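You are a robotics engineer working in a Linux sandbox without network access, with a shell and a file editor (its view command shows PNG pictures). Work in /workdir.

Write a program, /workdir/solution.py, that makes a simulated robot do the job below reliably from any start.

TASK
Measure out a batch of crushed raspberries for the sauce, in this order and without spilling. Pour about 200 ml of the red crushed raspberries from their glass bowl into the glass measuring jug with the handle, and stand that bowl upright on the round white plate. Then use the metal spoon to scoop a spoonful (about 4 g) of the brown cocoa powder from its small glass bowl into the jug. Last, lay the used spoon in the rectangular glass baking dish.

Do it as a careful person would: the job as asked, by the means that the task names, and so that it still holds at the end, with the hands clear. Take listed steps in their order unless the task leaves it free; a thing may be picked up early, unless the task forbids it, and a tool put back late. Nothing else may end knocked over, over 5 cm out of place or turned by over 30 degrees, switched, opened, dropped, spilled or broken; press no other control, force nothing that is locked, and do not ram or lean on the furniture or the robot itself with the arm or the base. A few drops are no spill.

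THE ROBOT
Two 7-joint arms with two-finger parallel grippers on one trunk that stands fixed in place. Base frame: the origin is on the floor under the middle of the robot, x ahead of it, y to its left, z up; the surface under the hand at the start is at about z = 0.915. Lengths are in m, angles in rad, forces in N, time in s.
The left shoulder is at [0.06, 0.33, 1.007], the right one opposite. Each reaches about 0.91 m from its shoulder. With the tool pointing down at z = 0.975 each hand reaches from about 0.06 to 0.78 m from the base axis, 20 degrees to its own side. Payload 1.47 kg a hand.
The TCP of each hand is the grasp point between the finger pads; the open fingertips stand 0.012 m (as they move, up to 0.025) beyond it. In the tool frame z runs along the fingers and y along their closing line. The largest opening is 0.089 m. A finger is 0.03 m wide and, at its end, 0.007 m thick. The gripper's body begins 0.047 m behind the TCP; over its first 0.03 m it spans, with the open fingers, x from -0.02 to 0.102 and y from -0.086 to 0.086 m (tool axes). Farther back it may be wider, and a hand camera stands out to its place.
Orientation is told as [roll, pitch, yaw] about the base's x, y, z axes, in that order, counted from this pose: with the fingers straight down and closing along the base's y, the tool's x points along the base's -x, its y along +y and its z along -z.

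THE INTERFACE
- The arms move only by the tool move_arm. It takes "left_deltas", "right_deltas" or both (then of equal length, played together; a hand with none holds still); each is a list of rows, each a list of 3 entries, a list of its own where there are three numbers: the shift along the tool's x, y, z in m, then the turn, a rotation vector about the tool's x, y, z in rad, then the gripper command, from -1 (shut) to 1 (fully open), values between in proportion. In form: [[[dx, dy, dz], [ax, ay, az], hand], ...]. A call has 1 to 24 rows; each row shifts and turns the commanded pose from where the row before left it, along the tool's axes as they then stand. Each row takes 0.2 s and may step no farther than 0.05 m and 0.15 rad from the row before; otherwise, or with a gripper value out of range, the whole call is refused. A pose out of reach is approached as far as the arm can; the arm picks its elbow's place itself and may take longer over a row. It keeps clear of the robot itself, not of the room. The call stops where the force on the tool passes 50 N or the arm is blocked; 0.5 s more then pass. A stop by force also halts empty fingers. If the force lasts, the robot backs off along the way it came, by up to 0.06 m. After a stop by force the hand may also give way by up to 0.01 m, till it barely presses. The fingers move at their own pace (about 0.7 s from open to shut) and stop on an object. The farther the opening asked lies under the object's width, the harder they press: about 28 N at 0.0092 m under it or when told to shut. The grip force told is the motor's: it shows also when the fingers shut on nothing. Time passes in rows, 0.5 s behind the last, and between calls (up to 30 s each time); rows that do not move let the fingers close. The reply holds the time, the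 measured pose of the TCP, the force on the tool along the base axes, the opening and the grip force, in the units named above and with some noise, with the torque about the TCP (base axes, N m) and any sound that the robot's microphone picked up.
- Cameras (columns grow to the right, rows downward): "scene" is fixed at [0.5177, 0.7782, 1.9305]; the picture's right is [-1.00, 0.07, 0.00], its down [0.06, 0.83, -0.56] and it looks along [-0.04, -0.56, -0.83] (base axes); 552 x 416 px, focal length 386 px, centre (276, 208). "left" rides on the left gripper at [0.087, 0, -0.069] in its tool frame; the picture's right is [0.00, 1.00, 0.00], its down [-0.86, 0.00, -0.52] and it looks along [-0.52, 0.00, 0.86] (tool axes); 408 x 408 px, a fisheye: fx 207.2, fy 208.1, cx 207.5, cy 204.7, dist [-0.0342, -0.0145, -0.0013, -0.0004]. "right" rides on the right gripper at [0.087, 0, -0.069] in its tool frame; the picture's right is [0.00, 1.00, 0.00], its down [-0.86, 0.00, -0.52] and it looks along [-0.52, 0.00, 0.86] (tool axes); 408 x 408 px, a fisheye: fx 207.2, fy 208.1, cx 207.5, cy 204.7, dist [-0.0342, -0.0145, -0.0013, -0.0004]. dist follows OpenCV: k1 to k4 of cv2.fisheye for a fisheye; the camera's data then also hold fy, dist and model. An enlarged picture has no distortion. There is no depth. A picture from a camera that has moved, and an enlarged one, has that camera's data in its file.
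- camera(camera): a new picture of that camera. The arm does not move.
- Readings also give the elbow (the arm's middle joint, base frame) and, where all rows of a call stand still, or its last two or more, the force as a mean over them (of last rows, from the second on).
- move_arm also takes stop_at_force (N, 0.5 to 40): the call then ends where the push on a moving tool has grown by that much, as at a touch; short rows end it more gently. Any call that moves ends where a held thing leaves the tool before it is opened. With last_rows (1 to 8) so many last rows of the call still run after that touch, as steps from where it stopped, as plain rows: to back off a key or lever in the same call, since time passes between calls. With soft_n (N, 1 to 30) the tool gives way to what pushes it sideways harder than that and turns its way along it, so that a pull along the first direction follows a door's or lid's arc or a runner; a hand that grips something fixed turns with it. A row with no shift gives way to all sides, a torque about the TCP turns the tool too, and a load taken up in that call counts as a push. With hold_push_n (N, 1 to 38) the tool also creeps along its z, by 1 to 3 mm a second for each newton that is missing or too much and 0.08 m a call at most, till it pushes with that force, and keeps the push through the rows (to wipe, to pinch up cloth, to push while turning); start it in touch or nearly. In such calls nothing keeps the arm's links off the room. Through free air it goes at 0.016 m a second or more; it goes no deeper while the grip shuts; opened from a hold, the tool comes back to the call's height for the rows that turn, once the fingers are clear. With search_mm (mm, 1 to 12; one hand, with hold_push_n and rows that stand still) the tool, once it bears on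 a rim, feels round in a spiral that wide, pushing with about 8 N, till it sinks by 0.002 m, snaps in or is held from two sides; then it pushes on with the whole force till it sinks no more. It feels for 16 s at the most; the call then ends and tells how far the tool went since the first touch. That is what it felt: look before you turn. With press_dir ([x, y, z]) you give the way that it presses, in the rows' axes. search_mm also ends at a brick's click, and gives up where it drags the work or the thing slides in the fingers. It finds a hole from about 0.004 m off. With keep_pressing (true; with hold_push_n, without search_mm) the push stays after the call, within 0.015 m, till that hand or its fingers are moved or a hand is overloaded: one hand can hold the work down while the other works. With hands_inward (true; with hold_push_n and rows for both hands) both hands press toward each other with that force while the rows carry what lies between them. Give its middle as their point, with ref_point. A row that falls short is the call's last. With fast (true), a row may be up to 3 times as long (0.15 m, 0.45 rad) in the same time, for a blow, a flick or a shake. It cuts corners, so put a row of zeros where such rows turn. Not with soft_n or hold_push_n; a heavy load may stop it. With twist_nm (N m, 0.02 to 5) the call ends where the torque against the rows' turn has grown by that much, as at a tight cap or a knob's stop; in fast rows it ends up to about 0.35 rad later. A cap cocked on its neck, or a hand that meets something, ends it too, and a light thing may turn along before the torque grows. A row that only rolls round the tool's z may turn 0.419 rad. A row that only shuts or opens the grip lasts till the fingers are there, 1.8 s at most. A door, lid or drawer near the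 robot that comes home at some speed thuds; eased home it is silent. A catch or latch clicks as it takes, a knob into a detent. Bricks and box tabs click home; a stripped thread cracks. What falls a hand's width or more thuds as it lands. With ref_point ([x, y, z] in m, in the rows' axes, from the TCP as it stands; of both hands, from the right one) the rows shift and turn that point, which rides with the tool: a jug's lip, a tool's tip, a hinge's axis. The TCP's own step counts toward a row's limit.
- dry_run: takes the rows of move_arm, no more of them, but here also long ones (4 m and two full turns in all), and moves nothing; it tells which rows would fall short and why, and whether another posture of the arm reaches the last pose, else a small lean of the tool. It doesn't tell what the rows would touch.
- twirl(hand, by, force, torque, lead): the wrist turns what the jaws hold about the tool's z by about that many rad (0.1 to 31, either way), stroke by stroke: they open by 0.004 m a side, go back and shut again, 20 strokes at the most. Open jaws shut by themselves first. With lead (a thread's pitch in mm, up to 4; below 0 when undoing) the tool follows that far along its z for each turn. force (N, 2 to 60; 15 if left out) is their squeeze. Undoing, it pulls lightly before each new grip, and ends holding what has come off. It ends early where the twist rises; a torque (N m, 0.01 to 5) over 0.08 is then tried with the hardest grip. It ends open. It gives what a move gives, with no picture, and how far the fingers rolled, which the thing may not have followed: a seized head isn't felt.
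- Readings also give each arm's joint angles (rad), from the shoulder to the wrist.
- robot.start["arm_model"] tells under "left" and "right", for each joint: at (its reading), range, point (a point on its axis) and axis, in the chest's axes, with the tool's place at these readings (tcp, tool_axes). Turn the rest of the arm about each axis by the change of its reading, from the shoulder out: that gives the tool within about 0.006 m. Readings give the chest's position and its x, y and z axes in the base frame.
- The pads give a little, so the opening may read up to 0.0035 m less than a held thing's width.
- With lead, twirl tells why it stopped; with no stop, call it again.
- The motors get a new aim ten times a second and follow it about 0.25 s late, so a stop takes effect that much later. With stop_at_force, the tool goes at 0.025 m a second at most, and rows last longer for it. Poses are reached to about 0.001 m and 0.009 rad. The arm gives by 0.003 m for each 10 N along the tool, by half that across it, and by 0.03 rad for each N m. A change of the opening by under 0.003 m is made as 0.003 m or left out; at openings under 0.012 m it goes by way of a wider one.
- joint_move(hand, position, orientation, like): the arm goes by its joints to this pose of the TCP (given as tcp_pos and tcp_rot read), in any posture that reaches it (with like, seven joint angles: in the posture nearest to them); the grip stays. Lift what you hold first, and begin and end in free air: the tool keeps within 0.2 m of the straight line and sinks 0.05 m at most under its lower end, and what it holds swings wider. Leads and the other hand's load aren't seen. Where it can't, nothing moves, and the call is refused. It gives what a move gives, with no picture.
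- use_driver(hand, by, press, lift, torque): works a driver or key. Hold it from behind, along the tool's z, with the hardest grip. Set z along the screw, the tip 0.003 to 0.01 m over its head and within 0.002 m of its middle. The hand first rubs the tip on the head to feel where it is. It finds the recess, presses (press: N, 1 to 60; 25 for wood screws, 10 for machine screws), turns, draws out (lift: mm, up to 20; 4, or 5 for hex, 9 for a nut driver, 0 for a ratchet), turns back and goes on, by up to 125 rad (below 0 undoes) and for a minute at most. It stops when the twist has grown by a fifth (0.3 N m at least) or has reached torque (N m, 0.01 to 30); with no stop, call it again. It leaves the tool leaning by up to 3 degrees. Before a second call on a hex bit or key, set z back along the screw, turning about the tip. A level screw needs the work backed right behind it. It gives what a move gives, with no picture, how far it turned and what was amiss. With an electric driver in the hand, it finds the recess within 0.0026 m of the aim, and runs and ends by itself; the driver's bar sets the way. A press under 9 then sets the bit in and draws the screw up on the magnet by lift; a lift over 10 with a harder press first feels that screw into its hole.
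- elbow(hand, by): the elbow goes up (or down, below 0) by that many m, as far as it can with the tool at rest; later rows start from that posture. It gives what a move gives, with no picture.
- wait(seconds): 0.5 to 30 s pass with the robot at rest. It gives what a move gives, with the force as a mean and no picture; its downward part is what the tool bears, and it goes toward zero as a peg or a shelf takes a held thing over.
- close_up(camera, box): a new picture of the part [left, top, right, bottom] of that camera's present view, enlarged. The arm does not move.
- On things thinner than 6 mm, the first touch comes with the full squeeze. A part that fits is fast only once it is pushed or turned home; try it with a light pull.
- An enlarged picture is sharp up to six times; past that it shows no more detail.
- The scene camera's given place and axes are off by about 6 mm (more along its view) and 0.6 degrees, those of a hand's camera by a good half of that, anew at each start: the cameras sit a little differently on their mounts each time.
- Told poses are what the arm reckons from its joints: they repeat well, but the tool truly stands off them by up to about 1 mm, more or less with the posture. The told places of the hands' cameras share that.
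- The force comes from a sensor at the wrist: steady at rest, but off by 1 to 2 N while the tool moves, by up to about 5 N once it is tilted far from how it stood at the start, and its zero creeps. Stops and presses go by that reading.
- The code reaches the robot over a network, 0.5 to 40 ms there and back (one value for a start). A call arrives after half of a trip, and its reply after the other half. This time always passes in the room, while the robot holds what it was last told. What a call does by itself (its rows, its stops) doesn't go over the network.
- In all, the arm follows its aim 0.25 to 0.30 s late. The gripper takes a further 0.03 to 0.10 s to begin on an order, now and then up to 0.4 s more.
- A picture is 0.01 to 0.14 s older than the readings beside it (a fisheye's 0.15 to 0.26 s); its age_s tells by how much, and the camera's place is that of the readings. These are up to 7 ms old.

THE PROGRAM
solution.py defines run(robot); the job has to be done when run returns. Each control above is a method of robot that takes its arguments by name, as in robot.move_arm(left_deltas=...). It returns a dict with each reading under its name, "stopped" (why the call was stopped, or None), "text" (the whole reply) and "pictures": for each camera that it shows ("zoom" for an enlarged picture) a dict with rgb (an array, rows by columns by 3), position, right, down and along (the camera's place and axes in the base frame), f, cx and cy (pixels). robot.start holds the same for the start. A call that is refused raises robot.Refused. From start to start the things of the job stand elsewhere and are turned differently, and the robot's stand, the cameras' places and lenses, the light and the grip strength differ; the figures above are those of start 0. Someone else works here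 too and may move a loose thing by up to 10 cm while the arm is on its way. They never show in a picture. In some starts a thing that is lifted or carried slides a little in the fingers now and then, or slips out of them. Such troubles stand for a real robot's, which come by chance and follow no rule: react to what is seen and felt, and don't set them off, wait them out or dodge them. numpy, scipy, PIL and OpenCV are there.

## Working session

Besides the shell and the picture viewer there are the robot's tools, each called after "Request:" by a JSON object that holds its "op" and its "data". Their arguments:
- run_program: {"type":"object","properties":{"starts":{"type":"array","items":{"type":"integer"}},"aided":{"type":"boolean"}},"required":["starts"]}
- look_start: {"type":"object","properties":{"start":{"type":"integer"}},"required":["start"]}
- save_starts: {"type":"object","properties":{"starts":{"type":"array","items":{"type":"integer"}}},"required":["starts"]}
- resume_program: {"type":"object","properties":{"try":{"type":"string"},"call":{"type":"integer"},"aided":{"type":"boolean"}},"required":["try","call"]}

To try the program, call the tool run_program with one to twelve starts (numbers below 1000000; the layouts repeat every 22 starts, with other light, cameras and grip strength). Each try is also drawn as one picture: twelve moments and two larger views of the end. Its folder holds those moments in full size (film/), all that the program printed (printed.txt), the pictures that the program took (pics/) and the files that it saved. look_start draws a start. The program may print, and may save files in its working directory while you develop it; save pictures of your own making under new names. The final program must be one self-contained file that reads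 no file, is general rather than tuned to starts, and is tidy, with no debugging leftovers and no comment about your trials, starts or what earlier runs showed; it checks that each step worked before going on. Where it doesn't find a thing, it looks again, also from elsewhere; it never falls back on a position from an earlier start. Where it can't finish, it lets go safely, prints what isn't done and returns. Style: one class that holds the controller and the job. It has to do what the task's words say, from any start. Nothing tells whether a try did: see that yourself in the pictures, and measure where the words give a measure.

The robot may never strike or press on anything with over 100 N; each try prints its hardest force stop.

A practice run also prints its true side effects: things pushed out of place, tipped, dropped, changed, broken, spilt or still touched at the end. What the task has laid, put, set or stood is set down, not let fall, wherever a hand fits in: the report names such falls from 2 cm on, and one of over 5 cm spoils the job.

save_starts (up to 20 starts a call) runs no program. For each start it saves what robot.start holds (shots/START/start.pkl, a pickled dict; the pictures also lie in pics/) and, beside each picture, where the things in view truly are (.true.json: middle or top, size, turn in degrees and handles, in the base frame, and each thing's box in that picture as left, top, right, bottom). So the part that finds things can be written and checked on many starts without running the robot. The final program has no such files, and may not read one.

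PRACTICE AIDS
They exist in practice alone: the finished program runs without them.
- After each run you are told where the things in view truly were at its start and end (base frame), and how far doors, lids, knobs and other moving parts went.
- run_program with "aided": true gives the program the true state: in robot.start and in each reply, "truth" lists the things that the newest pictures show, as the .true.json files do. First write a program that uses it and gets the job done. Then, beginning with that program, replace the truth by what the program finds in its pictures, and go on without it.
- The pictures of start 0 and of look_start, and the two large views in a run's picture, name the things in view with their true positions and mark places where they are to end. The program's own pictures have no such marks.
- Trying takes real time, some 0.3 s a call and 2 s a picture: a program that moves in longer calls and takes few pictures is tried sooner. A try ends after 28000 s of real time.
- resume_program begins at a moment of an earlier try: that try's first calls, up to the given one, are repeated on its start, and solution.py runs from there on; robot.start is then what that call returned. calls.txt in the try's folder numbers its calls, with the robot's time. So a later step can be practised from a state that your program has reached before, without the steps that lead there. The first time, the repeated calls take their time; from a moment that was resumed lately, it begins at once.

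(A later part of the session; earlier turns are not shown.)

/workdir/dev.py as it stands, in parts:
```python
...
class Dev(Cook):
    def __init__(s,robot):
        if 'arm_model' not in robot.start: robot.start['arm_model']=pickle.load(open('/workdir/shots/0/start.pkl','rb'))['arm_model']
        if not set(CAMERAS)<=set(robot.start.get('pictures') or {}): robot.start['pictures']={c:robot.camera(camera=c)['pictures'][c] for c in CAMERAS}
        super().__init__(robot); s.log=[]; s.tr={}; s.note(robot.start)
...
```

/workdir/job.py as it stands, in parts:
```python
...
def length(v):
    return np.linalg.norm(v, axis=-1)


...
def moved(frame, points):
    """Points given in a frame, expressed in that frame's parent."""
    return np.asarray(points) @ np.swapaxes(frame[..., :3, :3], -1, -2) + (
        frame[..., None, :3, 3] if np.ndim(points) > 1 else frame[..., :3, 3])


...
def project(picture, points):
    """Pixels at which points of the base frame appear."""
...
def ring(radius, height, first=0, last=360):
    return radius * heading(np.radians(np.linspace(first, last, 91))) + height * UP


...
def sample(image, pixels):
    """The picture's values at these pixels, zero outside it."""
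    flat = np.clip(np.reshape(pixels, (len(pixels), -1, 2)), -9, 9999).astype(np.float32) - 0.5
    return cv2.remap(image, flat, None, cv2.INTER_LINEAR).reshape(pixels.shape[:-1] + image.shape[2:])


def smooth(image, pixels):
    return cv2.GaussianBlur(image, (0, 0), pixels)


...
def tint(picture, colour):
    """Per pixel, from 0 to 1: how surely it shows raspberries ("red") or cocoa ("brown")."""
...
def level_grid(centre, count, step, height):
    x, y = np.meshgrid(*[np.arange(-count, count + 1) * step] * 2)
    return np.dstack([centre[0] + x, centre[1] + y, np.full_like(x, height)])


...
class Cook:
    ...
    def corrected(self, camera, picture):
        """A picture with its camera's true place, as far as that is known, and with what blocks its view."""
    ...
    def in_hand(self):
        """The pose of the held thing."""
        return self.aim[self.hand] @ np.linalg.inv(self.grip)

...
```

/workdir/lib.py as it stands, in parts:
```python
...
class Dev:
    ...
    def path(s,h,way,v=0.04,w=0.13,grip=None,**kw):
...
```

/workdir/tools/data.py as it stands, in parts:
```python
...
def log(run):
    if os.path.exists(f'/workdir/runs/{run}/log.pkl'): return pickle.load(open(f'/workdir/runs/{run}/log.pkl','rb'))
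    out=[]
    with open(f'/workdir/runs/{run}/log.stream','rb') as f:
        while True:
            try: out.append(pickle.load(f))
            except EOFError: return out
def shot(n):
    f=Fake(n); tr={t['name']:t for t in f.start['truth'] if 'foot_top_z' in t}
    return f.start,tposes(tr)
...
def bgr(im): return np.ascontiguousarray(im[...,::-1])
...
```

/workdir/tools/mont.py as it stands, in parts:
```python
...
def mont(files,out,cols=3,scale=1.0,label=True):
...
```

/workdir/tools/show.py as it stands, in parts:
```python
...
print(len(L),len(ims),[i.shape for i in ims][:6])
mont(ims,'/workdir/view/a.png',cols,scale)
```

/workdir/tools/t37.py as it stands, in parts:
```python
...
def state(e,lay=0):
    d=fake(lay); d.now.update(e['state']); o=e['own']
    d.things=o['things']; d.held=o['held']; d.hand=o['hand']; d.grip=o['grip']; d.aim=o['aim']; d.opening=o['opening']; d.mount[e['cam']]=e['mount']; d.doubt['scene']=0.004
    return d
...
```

```bash
cd /workdir/tools; for r in 244 247 250 254 256 260 262 266 272 278; do echo == $r; grep -h "variant\|scoop\|low\|TROUBLE\|confirm" ../runs/032_start$r/debug.txt | cut -c1-130; done; cat > t39.py <<'EOF'
from t37 import *
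ims=[]
for run in sorted(glob.glob('/workdir/runs/032*')):
    if not os.path.exists(run+'/log.stream'): continue
    L=log(run.split('/')[-1]); k=0
    for e in L:
        if e['tag'] in sys.argv[2:] and (e['cam']=='scene')==(sys.argv[1]=='s'):
            im=bgr(e['pic']['rgb']); im=cv2.resize(im,(230,230)); cv2.putText(im,run[-3:]+e['tag'],(3,16),0,0.6,(0,255,255),2); ims.append(im); k+=1
mont(ims,'/workdir/view/a.png',8,1.0)
EOF
python t39.py h load rest
```

```text
== 244
[0] variant 2 base 0.004 1
[39]   confirm spoon True spoon:[2, 1, 0]y-0
[41]   confirm spoon True spoon:[1, 2, 0]y-1
[53]   confirm cocoa True cocoa:[2, 1, 0]
[53] scoop base 0.004 5
[58]   low err=[0.7 0.7 0.3] tilt est 42.0 true 40 [-0.2, 0.0, -0.2]
[64]   scooped err=[2.1 1.2 4. ] tilt est 0.0 true 3 cocoa:[2, 1, 0]
[88]   confirm cocoa True cocoa:[-1, 2, 0]
[88] scoop base 0.004 5
[92]   low err=[1.3 2.7 2.3] tilt est 42.0 true 40 [0.0, -0.2, 0.5]
[98]   scooped err=[0.7 2.3 6. ] tilt est 0.0 true 3 cocoa:[-1, 2, 0]
[119]   confirm cocoa True cocoa:[0, 1, 0]
[119] scoop base 0.004 19
[123]   low err=[ 2.3 -2.6  5.3] tilt est 42.0 true 38 [0.0, 0.2, 0.8]
[130]   scooped err=[0.7 0.8 7. ] tilt est 0.0 true 4 cocoa:[0, 1, 0]
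== 247
[0] variant 5 base 0.004 3
[50]   confirm spoon True spoon:[-1, -1, 0]y-0
[52]   confirm spoon False spoon:[27, 56, 0]y-0
[57]   confirm spoon True spoon:[-1, -1, 0]y0
[58]   confirm spoon True spoon:[0, -2, 0]y0
[74]   confirm cocoa True cocoa:[-1, 1, 0]
[74] scoop base 0.004 1
[79]   low err=[ 1.8 -0.4  3.3] tilt est 42.0 true 38 [0.0, -0.1, 1.0]
[86]   scooped err=[ 0.4 -2.   4. ] tilt est 0.0 true 4 cocoa:[-1, 1, 0]
[104]   confirm cocoa True cocoa:[-1, 1, 0]
[104] scoop base 0.004 3
[108]   low err=[10.1  6.9  2.3] tilt est 42.0 true 36 [0.7, 0.5, 0.9]
[115]   scooped err=[ 8.2  4.  10. ] tilt est 0.0 true 6 cocoa:[-1, 1, 0]
[133]   confirm cocoa True cocoa:[1, 2, 0]
[133] scoop base 0.004 0
[137]   low err=[ 6.1 -2.3  7.3] tilt est 42.0 true 35 [-0.2, 0.1, 0.9]
[144]   scooped err=[ 3.7 -3.3  9. ] tilt est 0.0 true 4 cocoa:[1, 2, 0]
== 250
[0] variant 8 steep 0 1
[51]   confirm spoon True spoon:[1, 0, 0]y-0
[52]   confirm spoon True spoon:[2, -1, 0]y-0
[64]   confirm cocoa True cocoa:[1, 2, 0]
[64] scoop steep 0 20
[68]   low err=[ 2.  -0.6 -1.2] tilt est 44.0 true 42 [0.7, 0.5, -0.1]
[75]   scooped err=[ 1.8 -1.8  2. ] tilt est 0.0 true 2 cocoa:[1, 2, 0]
[97]   confirm cocoa True cocoa:[-1, 3, 0]
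[97] scoop steep 0 5
[101]   low err=[ 0.4  4.3 -1.2] tilt est 44.0 true 43 [0.2, 0.2, -0.2]
[107]   scooped err=[0.8 4.7 4. ] tilt est 0.0 true 1 cocoa:[-1, 3, 0]
[111] TROUBLE the arm fell short
[119]   confirm cocoa True cocoa:[1, 2, 0]
[119] scoop steep 0 20
[124]   low err=[ 1.7 -0.1 -0.2] tilt est 44.0 true 42 [0.2, 0.0, -0.3]
[130]   scooped err=[ 2.4 -1.4  2. ] tilt est 0.0 true 3 cocoa:[1, 2, 0]
[134] TROUBLE the arm fell short
== 254
[0] variant 12 steep 0.003 3
[44]   confirm spoon True spoon:[1, 0, 0]y-0
[45]   confirm spoon True spoon:[1, 0, 0]y-1
[56]   confirm cocoa True cocoa:[0, 1, 0]
[56] scoop steep 0.003 5
[60]   low err=[2.  2.5 0.8] tilt est 44.0 true 43 [-0.1, -0.3, 0.3]
[67]   scooped err=[1.4 1.9 1. ] tilt est 0.0 true 1 cocoa:[0, 1, 0]
[92]   confirm cocoa True cocoa:[0, 1, 0]
[92] scoop steep 0.003 3
[96]   low err=[2.3 1.7 1.8] tilt est 44.0 true 42 [0.1, -0.2, 0.3]
[102]   scooped err=[ 0.3 -0.3  2. ] tilt est 0.0 true 3 cocoa:[0, 1, 0]
[125]   confirm cocoa True cocoa:[2, -1, 0]
[125] scoop steep 0.003 6
[130]   low err=[0.9 2.9 1.8] tilt est 44.0 true 41 [0.0, -0.4, 0.3]
[136]   scooped err=[ 1.9 -0.7  3. ] tilt est 0.0 true 3 cocoa:[2, -1, 0]
== 256
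[0] variant 14 base 0.002 1
[42]   confirm spoon True spoon:[-1, 3, 0]y-0
[43]   confirm spoon True spoon:[-1, 3, 0]y-1
[55]   confirm cocoa True cocoa:[-2, 1, 0]
[55] scoop base 0.002 5
[59]   low err=[ 0.2  3.6 -0.7] tilt est 42.0 true 40 [0.4, -0.4, 0.3]
[66]   scooped err=[-1.4  2.1  2. ] tilt est 0.0 true 4 cocoa:[-2, 1, 0]
[85]   confirm cocoa True cocoa:[-1, 1, 0]
[85] TROUBLE the spoon has slid in the fingers
[100]   confirm spoon True spoon:[-11, 2, 0]y-8
[113]   confirm spoon True spoon:[0, 3, 0]y-0
[114]   confirm spoon True spoon:[1, 4, 0]y-0
[130]   confirm cocoa False cocoa:[-1, 1, 0]
[130] scoop base 0.002 9
[134]   low err=[ 0.   2.4 -2.7] tilt est 42.0 true 40 [-0.6, -0.1, -0.2]
[140]   scooped err=[-1.1  3.5  1. ] tilt est 0.0 true 5 cocoa:[8, 0, 0]
== 260
[0] variant 18 steep 0.003 1
[51]   confirm spoon True spoon:[-2, -3, 0]y0
[52]   confirm spoon True spoon:[-1, -2, 0]y0
[67]   confirm cocoa True cocoa:[-1, 2, 0]
[67] scoop steep 0.003 5
[71]   low err=[ 1.4 -0.1 -0.2] tilt est 44.0 true 43 [-0.3, -0.2, 0.3]
[78]   scooped err=[0.8 0.2 1. ] tilt est 0.0 true 1 cocoa:[-1, 2, 0]
[101]   confirm cocoa True cocoa:[-2, -1, 0]
[101] scoop steep 0.003 19
[105]   low err=[-0.3 -2.9  0.8] tilt est 44.0 true 42 [-0.3, -0.2, 0.1]
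[112]   scooped err=[ 0.  -3.3  1. ] tilt est 0.0 true 3 cocoa:[-2, -1, 0]
[132]   confirm cocoa True cocoa:[0, 0, 0]
[132] scoop steep 0.003 4
[136]   low err=[3.7 1.2 1.8] tilt est 44.0 true 41 [0.1, -0.3, 0.1]
[143]   scooped err=[ 2.5 -1.6  3. ] tilt est 0.0 true 3 cocoa:[0, 0, 0]
[147] TROUBLE the arm fell short
== 262
[0] variant 20 base 0.004 1
[50]   confirm spoon True spoon:[-1, 0, 0]y-0
[52]   confirm spoon True spoon:[0, 1, 0]y-0
[67]   confirm cocoa True cocoa:[-1, 2, 0]
[67] scoop base 0.004 4
[71]   low err=[ 0.5  2.7 -0.7] tilt est 42.0 true 40 [0.1, -0.2, 0.5]
[77]   scooped err=[0.3 3.1 2. ] tilt est 0.0 true 3 cocoa:[-1, 2, 0]
[98]   confirm cocoa True cocoa:[-2, 0, 0]
[98] scoop base 0.004 21
[102]   low err=[-0.6  0.5  1.3] tilt est 42.0 true 40 [-0.1, -0.1, 0.9]
[108]   scooped err=[ 0.5 -0.6  1. ] tilt est 0.0 true 3 cocoa:[-2, 0, 0]
[111] TROUBLE the arm fell short
[117]   confirm cocoa True cocoa:[-1, 0, 0]
[117] scoop base 0.004 2
[121]   low err=[1.3 0.5 0.3] tilt est 42.0 true 39 [0.0, 0.0, 0.4]
[127]   scooped err=[0.7 1.3 2. ] tilt est 0.0 true 3 cocoa:[-1, 0, 0]
[130] TROUBLE the arm fell short
== 266
[0] variant 2 base 0.004 1
[45]   confirm spoon True spoon:[0, 5, 0]y-0
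[46]   confirm spoon True spoon:[0, 5, 0]y-1
[58]   confirm cocoa True cocoa:[-2, 2, 0]
[58] scoop base 0.004 5
[63]   low err=[-0.   3.2 -0.7] tilt est 42.0 true 41 [0.3, -0.4, 0.5]
[69]   scooped err=[-0.6  3.8  2. ] tilt est 0.0 true 2 cocoa:[-2, 2, 0]
[92]   confirm cocoa True cocoa:[-1, 1, 0]
[92] scoop base 0.004 5
[96]   low err=[-0.9  4.  -0.7] tilt est 42.0 true 41 [0.2, 0.7, 1.0]
[102]   scooped err=[-0.5  4.5  1. ] tilt est 0.0 true 1 cocoa:[-2, 2, 0]
[122]   confirm cocoa True cocoa:[1, 3, 0]
[122] scoop base 0.004 19
[126]   low err=[ 1.1 -1.2  1.3] tilt est 42.0 true 39 [-0.2, 0.3, 0.7]
[133]   scooped err=[ 0.6 -1.7  3. ] tilt est 0.0 true 3 cocoa:[1, 3, 0]
== 272
[0] variant 8 steep 0 1
[44]   confirm spoon True spoon:[-1, 0, 0]y0
[45]   confirm spoon True spoon:[-1, -1, 0]y-0
[58]   confirm cocoa True cocoa:[-1, 1, 0]
[58] scoop steep 0 20
[62]   low err=[-1.5 -1.8  0.8] tilt est 44.0 true 42 [0.2, 0.4, 0.2]
[68]   scooped err=[-0.8 -1.1  1. ] tilt est 0.0 true 3 cocoa:[-1, 1, 0]
[90]   confirm cocoa True cocoa:[-2, -1, 0]
[90] scoop steep 0 4
[95]   low err=[ 2.1 -1.5  1.8] tilt est 44.0 true 42 [0.5, -0.1, -0.2]
[101]   scooped err=[ 0.8 -2.3  2. ] tilt est 0.0 true 3 cocoa:[-2, -1, 0]
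[105] TROUBLE the arm fell short
[111]   confirm cocoa True cocoa:[-3, 2, 0]
[111] scoop steep 0 20
[115]   low err=[ 0.  -1.8 -0.2] tilt est 44.0 true 42 [0.1, 0.1, 0.3]
[122]   scooped err=[-0.2 -1.   1. ] tilt est 0.0 true 2 cocoa:[-3, 2, 0]
[126] TROUBLE the arm fell short
== 278
[0] variant 14 base 0.002 1
[42]   confirm spoon True spoon:[-1, 2, 0]y-0
[44]   confirm spoon True spoon:[-1, 1, 0]y-0
[56]   confirm cocoa True cocoa:[-1, 1, 0]
[56] scoop base 0.002 5
[61]   low err=[0.5 1.2 0.3] tilt est 42.0 true 40 [-0.3, -0.4, 0.8]
[67]   scooped err=[-0.1  0.8  2. ] tilt est 0.0 true 2 cocoa:[-1, 1, 0]
[87]   confirm cocoa True cocoa:[-3, 3, 0]
[87] scoop base 0.002 5
[91]   low err=[0.2 5.  1.3] tilt est 42.0 true 40 [-0.2, -0.3, 0.1]
[97]   scooped err=[0.6 2.5 5. ] tilt est 0.0 true 3 cocoa:[-3, 3, 0]
[101] TROUBLE the arm fell short
[105]   confirm cocoa True cocoa:[-1, 0, 0]
[105] scoop base 0.002 5
[109]   low err=[-0.   3.4  1.3] tilt est 42.0 true 39 [-0.3, -0.3, 0.0]
[115]   scooped err=[-0.6  0.9  4. ] tilt est 0.0 true 4 cocoa:[-1, 0, 0]
[119] TROUBLE the arm fell short
```

View /workdir/view/a.png

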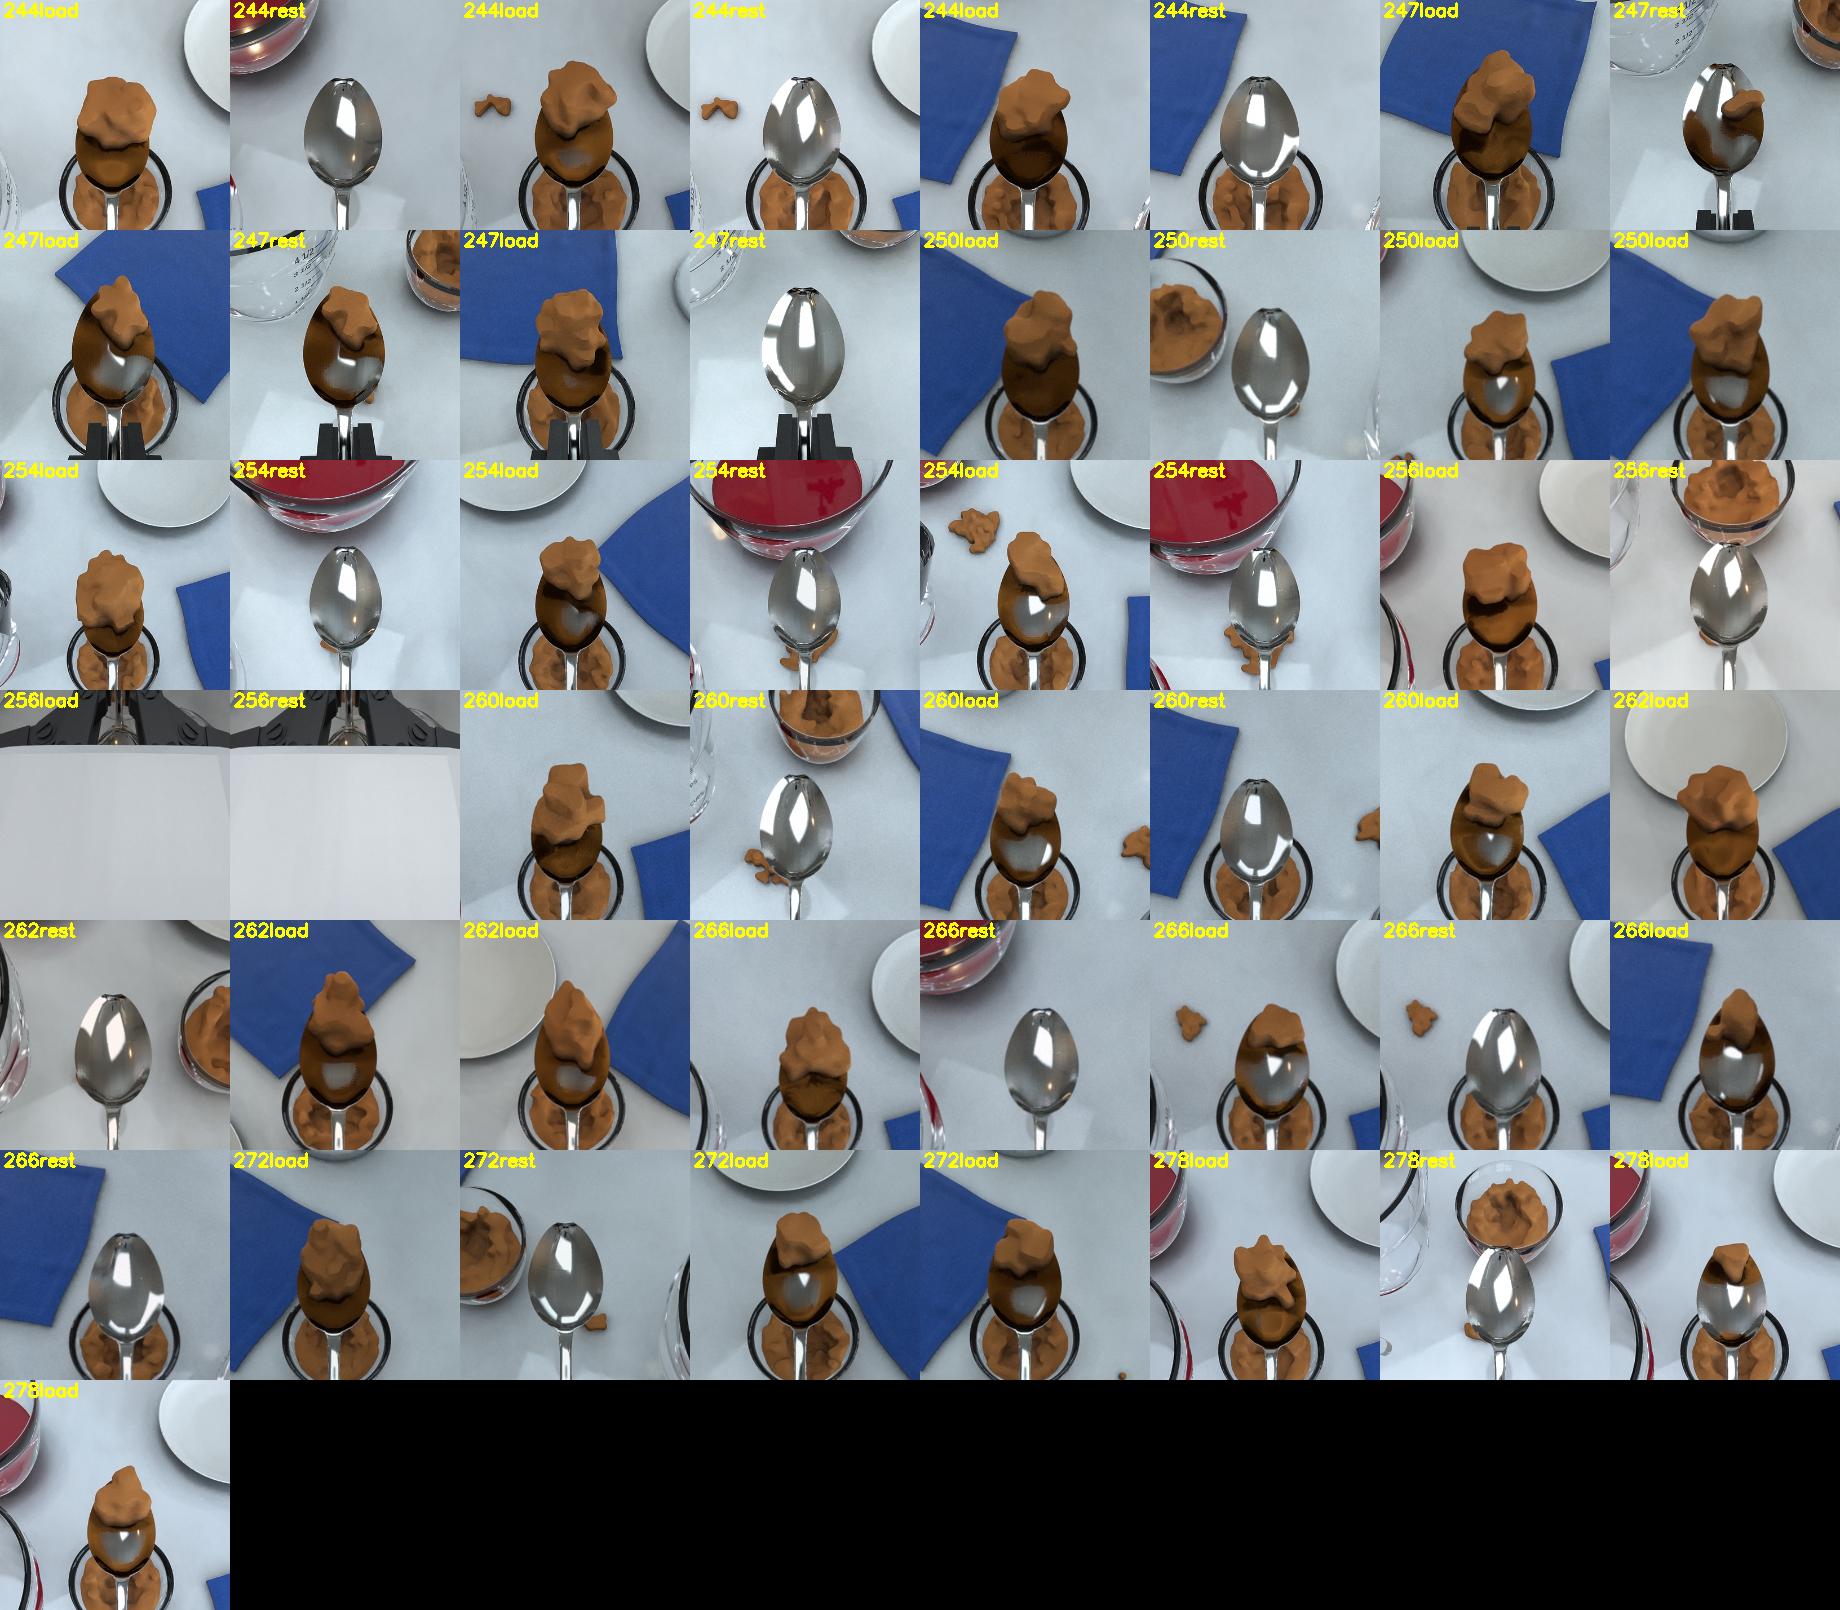

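```bash
cd /workdir/tools; cat > t40.py <<'EOF'
from t37 import *
STEP=0.0005
def rect(d,p,n=90):
    spoon=d.in_hand(); off=level_grid([0.008,0],n,STEP,0.006)
    return sample(smooth(p['rgb'].astype(np.float32),0.8),project(p,moved(spoon,(SPOON_HEAD+off).reshape(-1,3)).reshape(off.shape))),off
def collect():
    out=[]
    for run in sorted(glob.glob('/workdir/runs/03[12]*')):
        if not os.path.exists(run+'/log.stream'): continue
        L=log(run.split('/')[-1]); ref=None
        for e in L:
            if e['cam']=='scene': continue
            if e['tag']=='before':
                d=state(e); p=d.corrected(e['cam'],e['pic'])
                pts=moved(d.things['cocoa'],np.r_[ring(0.01,0.026),ring(0.02,0.026)]); px=project(p,pts)
                c=sample(p['rgb'].astype(np.float32),px[None])[0]; b=sample(tint(p,'brown'),px[None])[0]>0.5
                ref=np.median(c[b],0)
            if e['tag'] in('load','rest','dump','brown') and ref is not None:
                d=state(e); p=d.corrected(e['cam'],e['pic']); im,off=rect(d,p)
                out.append(dict(run=run[-3:],tag=e['tag'],im=im,off=off,ref=ref))
    pickle.dump(out,open('/workdir/view/clumps.pkl','wb'))
if __name__=='__main__':
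    collect()
    D=pickle.load(open('/workdir/view/clumps.pkl','rb')); ims=[]
    for e in [e for e in D if e['tag'] in('load','brown')][::3][:16]:
        r,g,b=np.moveaxis(e['im'],2,0); R=e['ref']
        ims+=[bgr(e['im'].astype(np.uint8)),cv2.applyColorMap(np.uint8(np.clip((b/(r+1))/(R[2]/R[0])*128,0,255)),cv2.COLORMAP_JET),cv2.applyColorMap(np.uint8(np.clip(r/R[0]*128,0,255)),cv2.COLORMAP_JET)]
        print(e['run'],R)
    mont(ims,'/workdir/view/a.png',9,1.0)
EOF
python t40.py
```

```text
222 [135.5566  86.9062  48.2837]
222 [135.5566  86.9062  48.2837]
223 [136.3535  89.1299  47.8184]
225 [160.1426  90.7002  44.1436]
226 [159.0312 109.2588  61.7939]
226 [159.0312 109.2588  61.7939]
228 [144.2168  95.1084  52.9966]
234 [122.2393  81.9375  44.0293]
234 [122.2393  81.9375  44.0293]
235 [127.0972  81.4404  44.7686]
239 [136.127   82.4453  42.084 ]
244 [145.959   95.5078  53.022 ]
247 [127.0864  85.125   46.085 ]
250 [117.125   77.3101  42.0996]
254 [148.0469 100.8164  57.0469]
256 [143.186   89.9438  47.5933]
numpy/_core/fromnumeric.py:3860: RuntimeWarning: Mean of empty slice.
  return _methods._mean(a, axis=axis, dtype=dtype,
numpy/_core/_methods.py:136: RuntimeWarning: invalid value encountered in divide
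  ret = um.true_divide(
```

View /workdir/view/a.png

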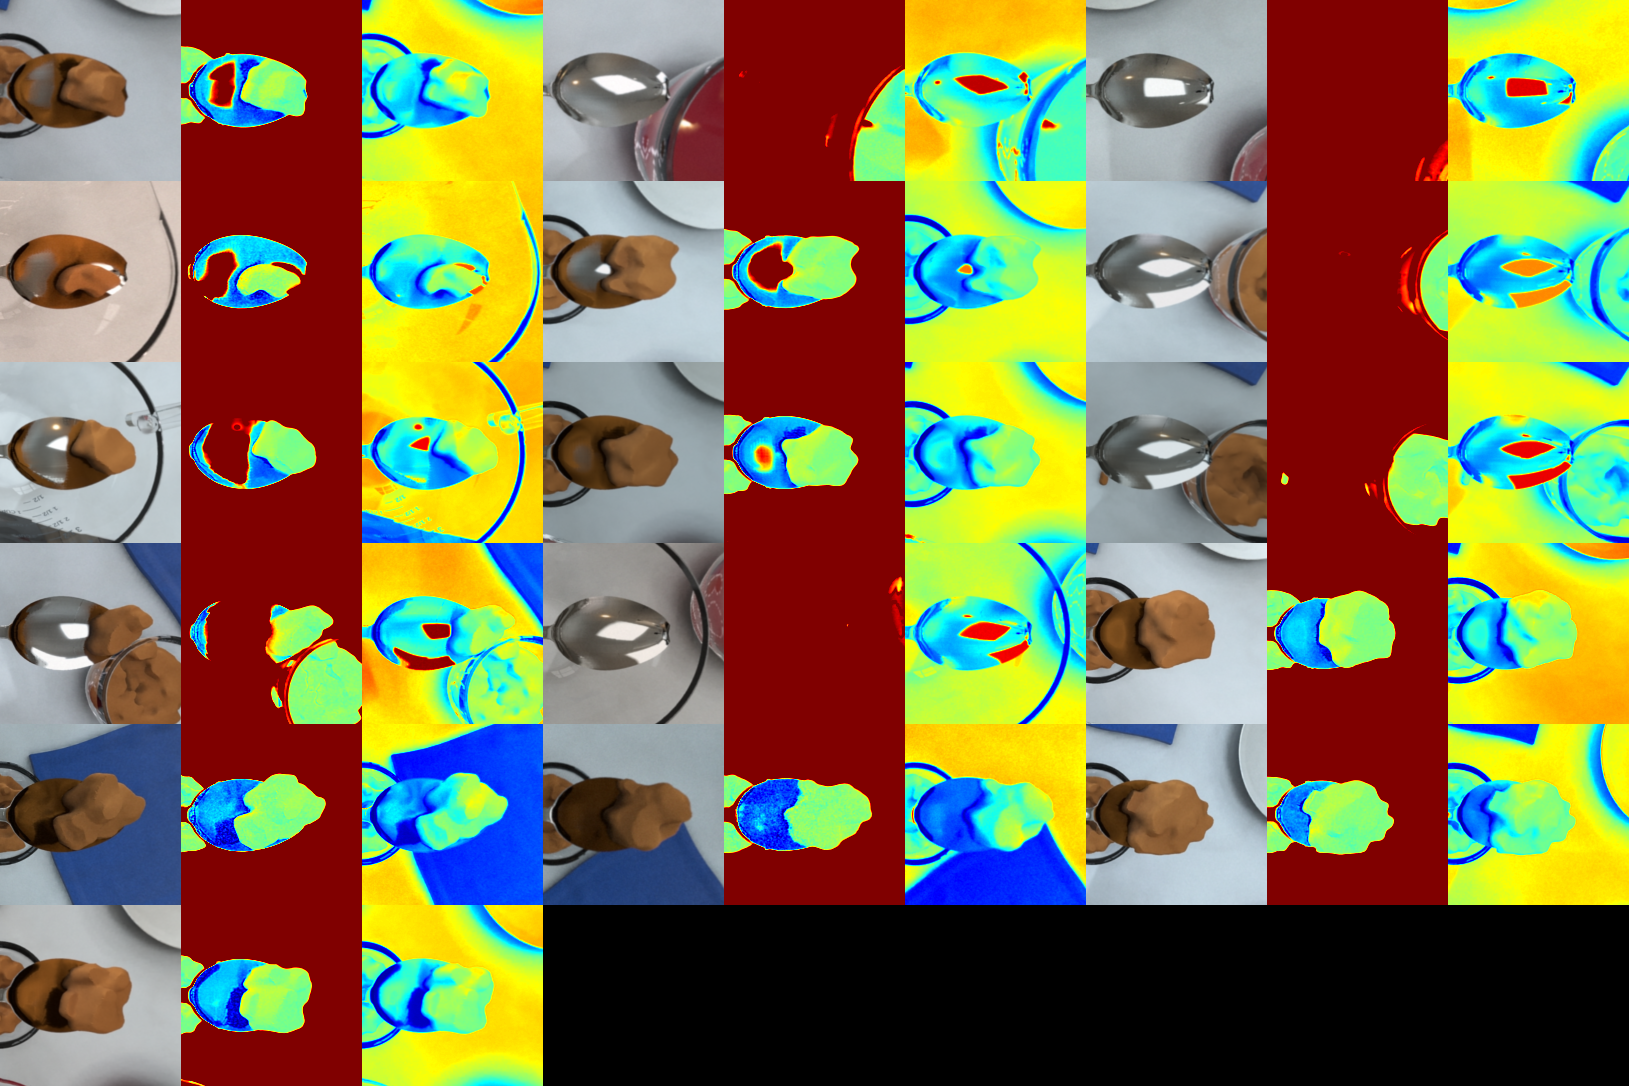

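```bash
cd /workdir/tools; cat > t41.py <<'EOF'
from t40 import *
rs=[]
for f in sorted(glob.glob('/workdir/shots/*/start.pkl')):
    n=int(f.split('/')[-2]); st,T=shot(n)
    if 'cocoa' not in T: continue
    for c in HANDS:
        p=st['pictures'][c]; px=project(p,moved(T['cocoa'],np.r_[ring(0.008,0.026),ring(0.016,0.026)]))
        col=sample(p['rgb'].astype(np.float32),px[None])[0]; b=sample(tint(p,'brown'),px[None])[0]>0.5
        if b.mean()>0.9: m=np.median(col[b],0); rs.append([m[2]/m[0],(m[1]-m[2])/(m[0]-m[2]),m[0]])
print(len(rs),np.quantile(rs,[0,0.05,0.5,0.95,1],axis=0).round(2))
D=pickle.load(open('/workdir/view/clumps.pkl','rb'))
def seg(e):
    r,g,b=np.moveaxis(e['im'],2,0); off=e['off']
    y=(g-b)/np.maximum(r-b,1); q=b/(r+1)
    m=(q>0.21)&(q<0.55)&(y>0.22)&(y<0.7)&(length((off-[0.014,0,0.006])/[0.04,0.03,1])<1)
    m=ndimage.binary_opening(m,np.ones((3,3)),iterations=3)
    lab,n=ndimage.label(m)
    on=length((off-[0.005,0,0.006])/[0.024,0.015,1])<1
    return np.isin(lab,np.setdiff1d(lab[on],0))
ims=[]; R=collections.defaultdict(list)
for e in D:
    m=seg(e); A=m.sum()*STEP**2*1e4; R[e['run']].append((e['tag'][0],round(float(A),1)))
    im=bgr(e['im'].astype(np.uint8)); im[m^ndimage.binary_erosion(m)]=(0,255,0); cv2.putText(im,f"{e['run']}{e['tag'][0]} {A:.1f}",(3,16),0,0.6,(0,255,255),2)
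    if e['tag']!='rest' or A>0: ims.append(im)
for k,v in R.items(): print(k,' '.join(f'{a}{b}' for a,b in v))
mont(ims,'/workdir/view/a.png',11,0.85)
EOF
python t41.py
```

```text
53 [[  0.31   0.42 110.  ]
 [  0.33   0.43 118.54]
 [  0.38   0.46 138.57]
 [  0.46   0.5  157.89]
 [  0.48   0.53 249.61]]
222 b6.9 b8.2 b6.9 b0.0
223 b0.0 b0.0 b0.0 b0.0
225 b3.4 b3.9 b4.1 b3.7
226 b10.6 b11.0 b11.8 b0.0
228 b0.0 b6.7 b6.2 b6.1 b0.0
234 b11.6 b10.9 b20.0 b8.1
235 b6.0 b6.0 b5.8 b10.2
239 b0.0 b0.0 b0.0 b0.0
244 l13.2 d12.8 r0.0 l13.6 r0.0 l9.8 r0.0
247 l11.9 d13.4 r2.4 l7.0 d6.6 r5.9 l9.1 d9.0 r0.0
250 l10.8 d9.3 r0.0 l9.4 l11.0
254 l12.7 d12.9 r0.0 l8.8 d10.8 r0.0 l10.0 d10.7 r0.0
256 l11.8 d21.9 r0.0 l0.0 r0.0
260 l11.7 d13.6 r0.0 l7.2 r0.0 l9.7
262 l10.4 d10.4 r0.0 l9.8 l9.1
266 l11.6 d9.9 r0.0 l6.2 r0.0 l5.6 r0.0
272 l11.4 d11.4 r0.0 l9.1 l7.1
278 l13.4 d21.1 r9.3 l4.5 l11.0
```

View /workdir/view/a.png

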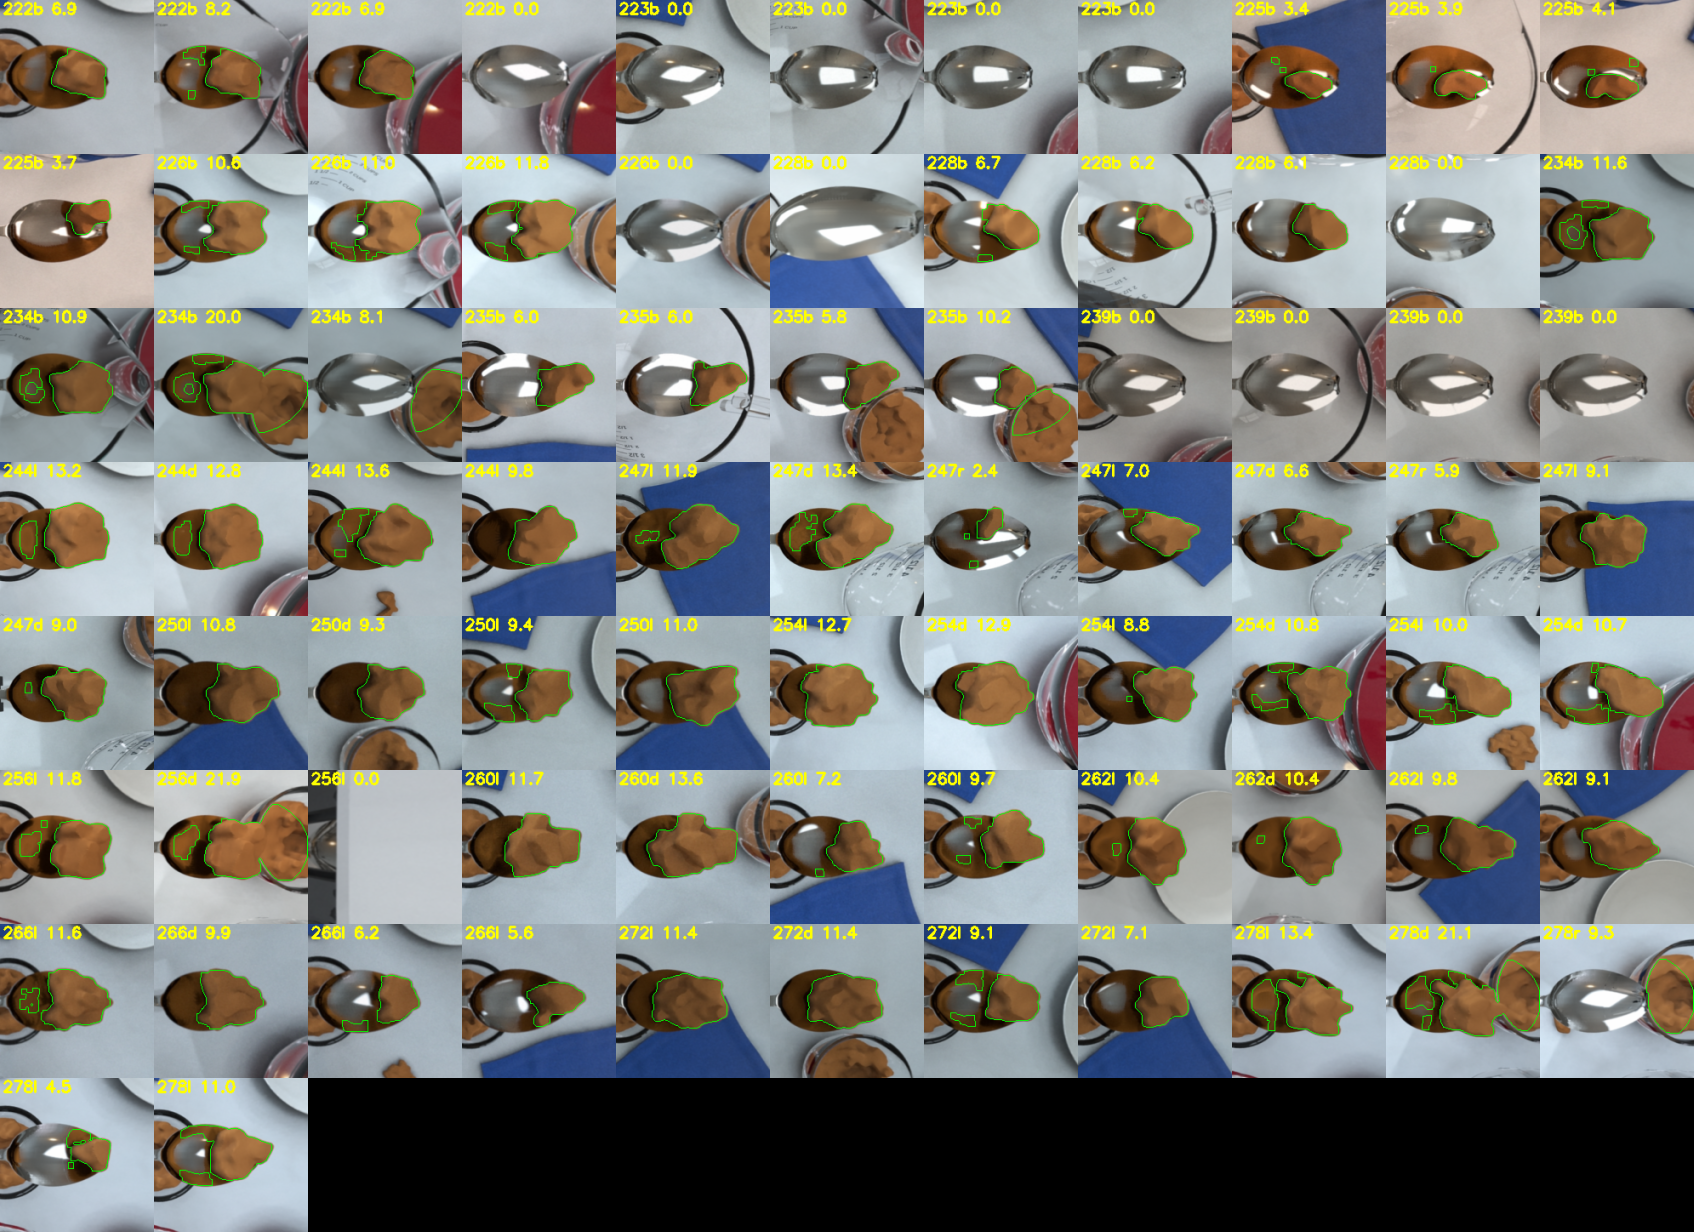

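```bash
cd /workdir/tools; cat > t41.py <<'EOF'
from t40 import *
D=pickle.load(open('/workdir/view/clumps.pkl','rb'))
def biggest(m):
    lab,n=ndimage.label(ndimage.binary_opening(m,iterations=5))
    return (lab==np.argmax(np.bincount(lab.ravel(),minlength=2)[1:])+1)
def seg(e):
    r,g,b=np.moveaxis(e['im'],2,0); off=e['off']
    y=(g-b)/np.maximum(r-b,1); q=b/(r+1)
    m=(y>0.22)&(y<0.7)&(length((off-[0.014,0,0.006])/[0.04,0.03,1])<1)
    c=biggest(m&(q>0.24)&(q<0.55))
    if not c.any(): return c
    return biggest(m&(np.abs(q/np.median(q[c])-1.05)<0.27))
ims=[]; R=collections.defaultdict(list)
for e in D:
    m=seg(e); A=m.sum()*STEP**2*1e4; R[e['run']].append((e['tag'][0],round(float(A),1)))
    im=bgr(e['im'].astype(np.uint8)); im[m^ndimage.binary_erosion(m)]=(0,255,0); cv2.putText(im,f"{e['run']}{e['tag'][0]} {A:.1f}",(3,16),0,0.6,(0,255,255),2)
    if e['tag']!='rest' or A>0: ims.append(im)
for k,v in R.items(): print(k,' '.join(f'{a}{b}' for a,b in v))
mont(ims,'/workdir/view/a.png',11,0.85)
EOF
python t41.py; python t39.py s load
```

```text
222 b6.7 b6.7 b6.7 b0.0
223 b0.0 b0.0 b0.0 b0.0
225 b2.8 b3.6 b3.5 b3.5
226 b9.2 b9.2 b9.5 b3.2
228 b0.0 b5.7 b5.5 b5.9 b0.0
234 b8.6 b8.7 b16.8 b8.0
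235 b5.5 b5.3 b5.4 b5.8
239 b0.0 b0.0 b0.0 b0.0
244 l11.0 d10.8 r0.0 l10.9 r0.0 l9.6 r0.0
247 l10.8 d10.8 r1.9 l6.4 d6.3 r5.7 l8.9 d8.5 r0.0
250 l10.4 d9.0 r0.3 l7.0 l10.8
254 l12.3 d12.6 r0.0 l8.5 d8.6 r0.0 l8.0 d8.0 r0.0
256 l9.7 d19.5 r3.7 l0.0 r0.0
260 l11.4 d13.3 r0.0 l6.8 r0.0 l8.4
262 l9.8 d9.9 r0.0 l9.2 l8.8
266 l9.9 d9.6 r0.0 l5.0 r0.0 l5.4 r0.0
272 l11.2 d11.2 r0.7 l6.8 l6.9
278 l9.6 d17.3 r9.2 l3.1 l7.9
```

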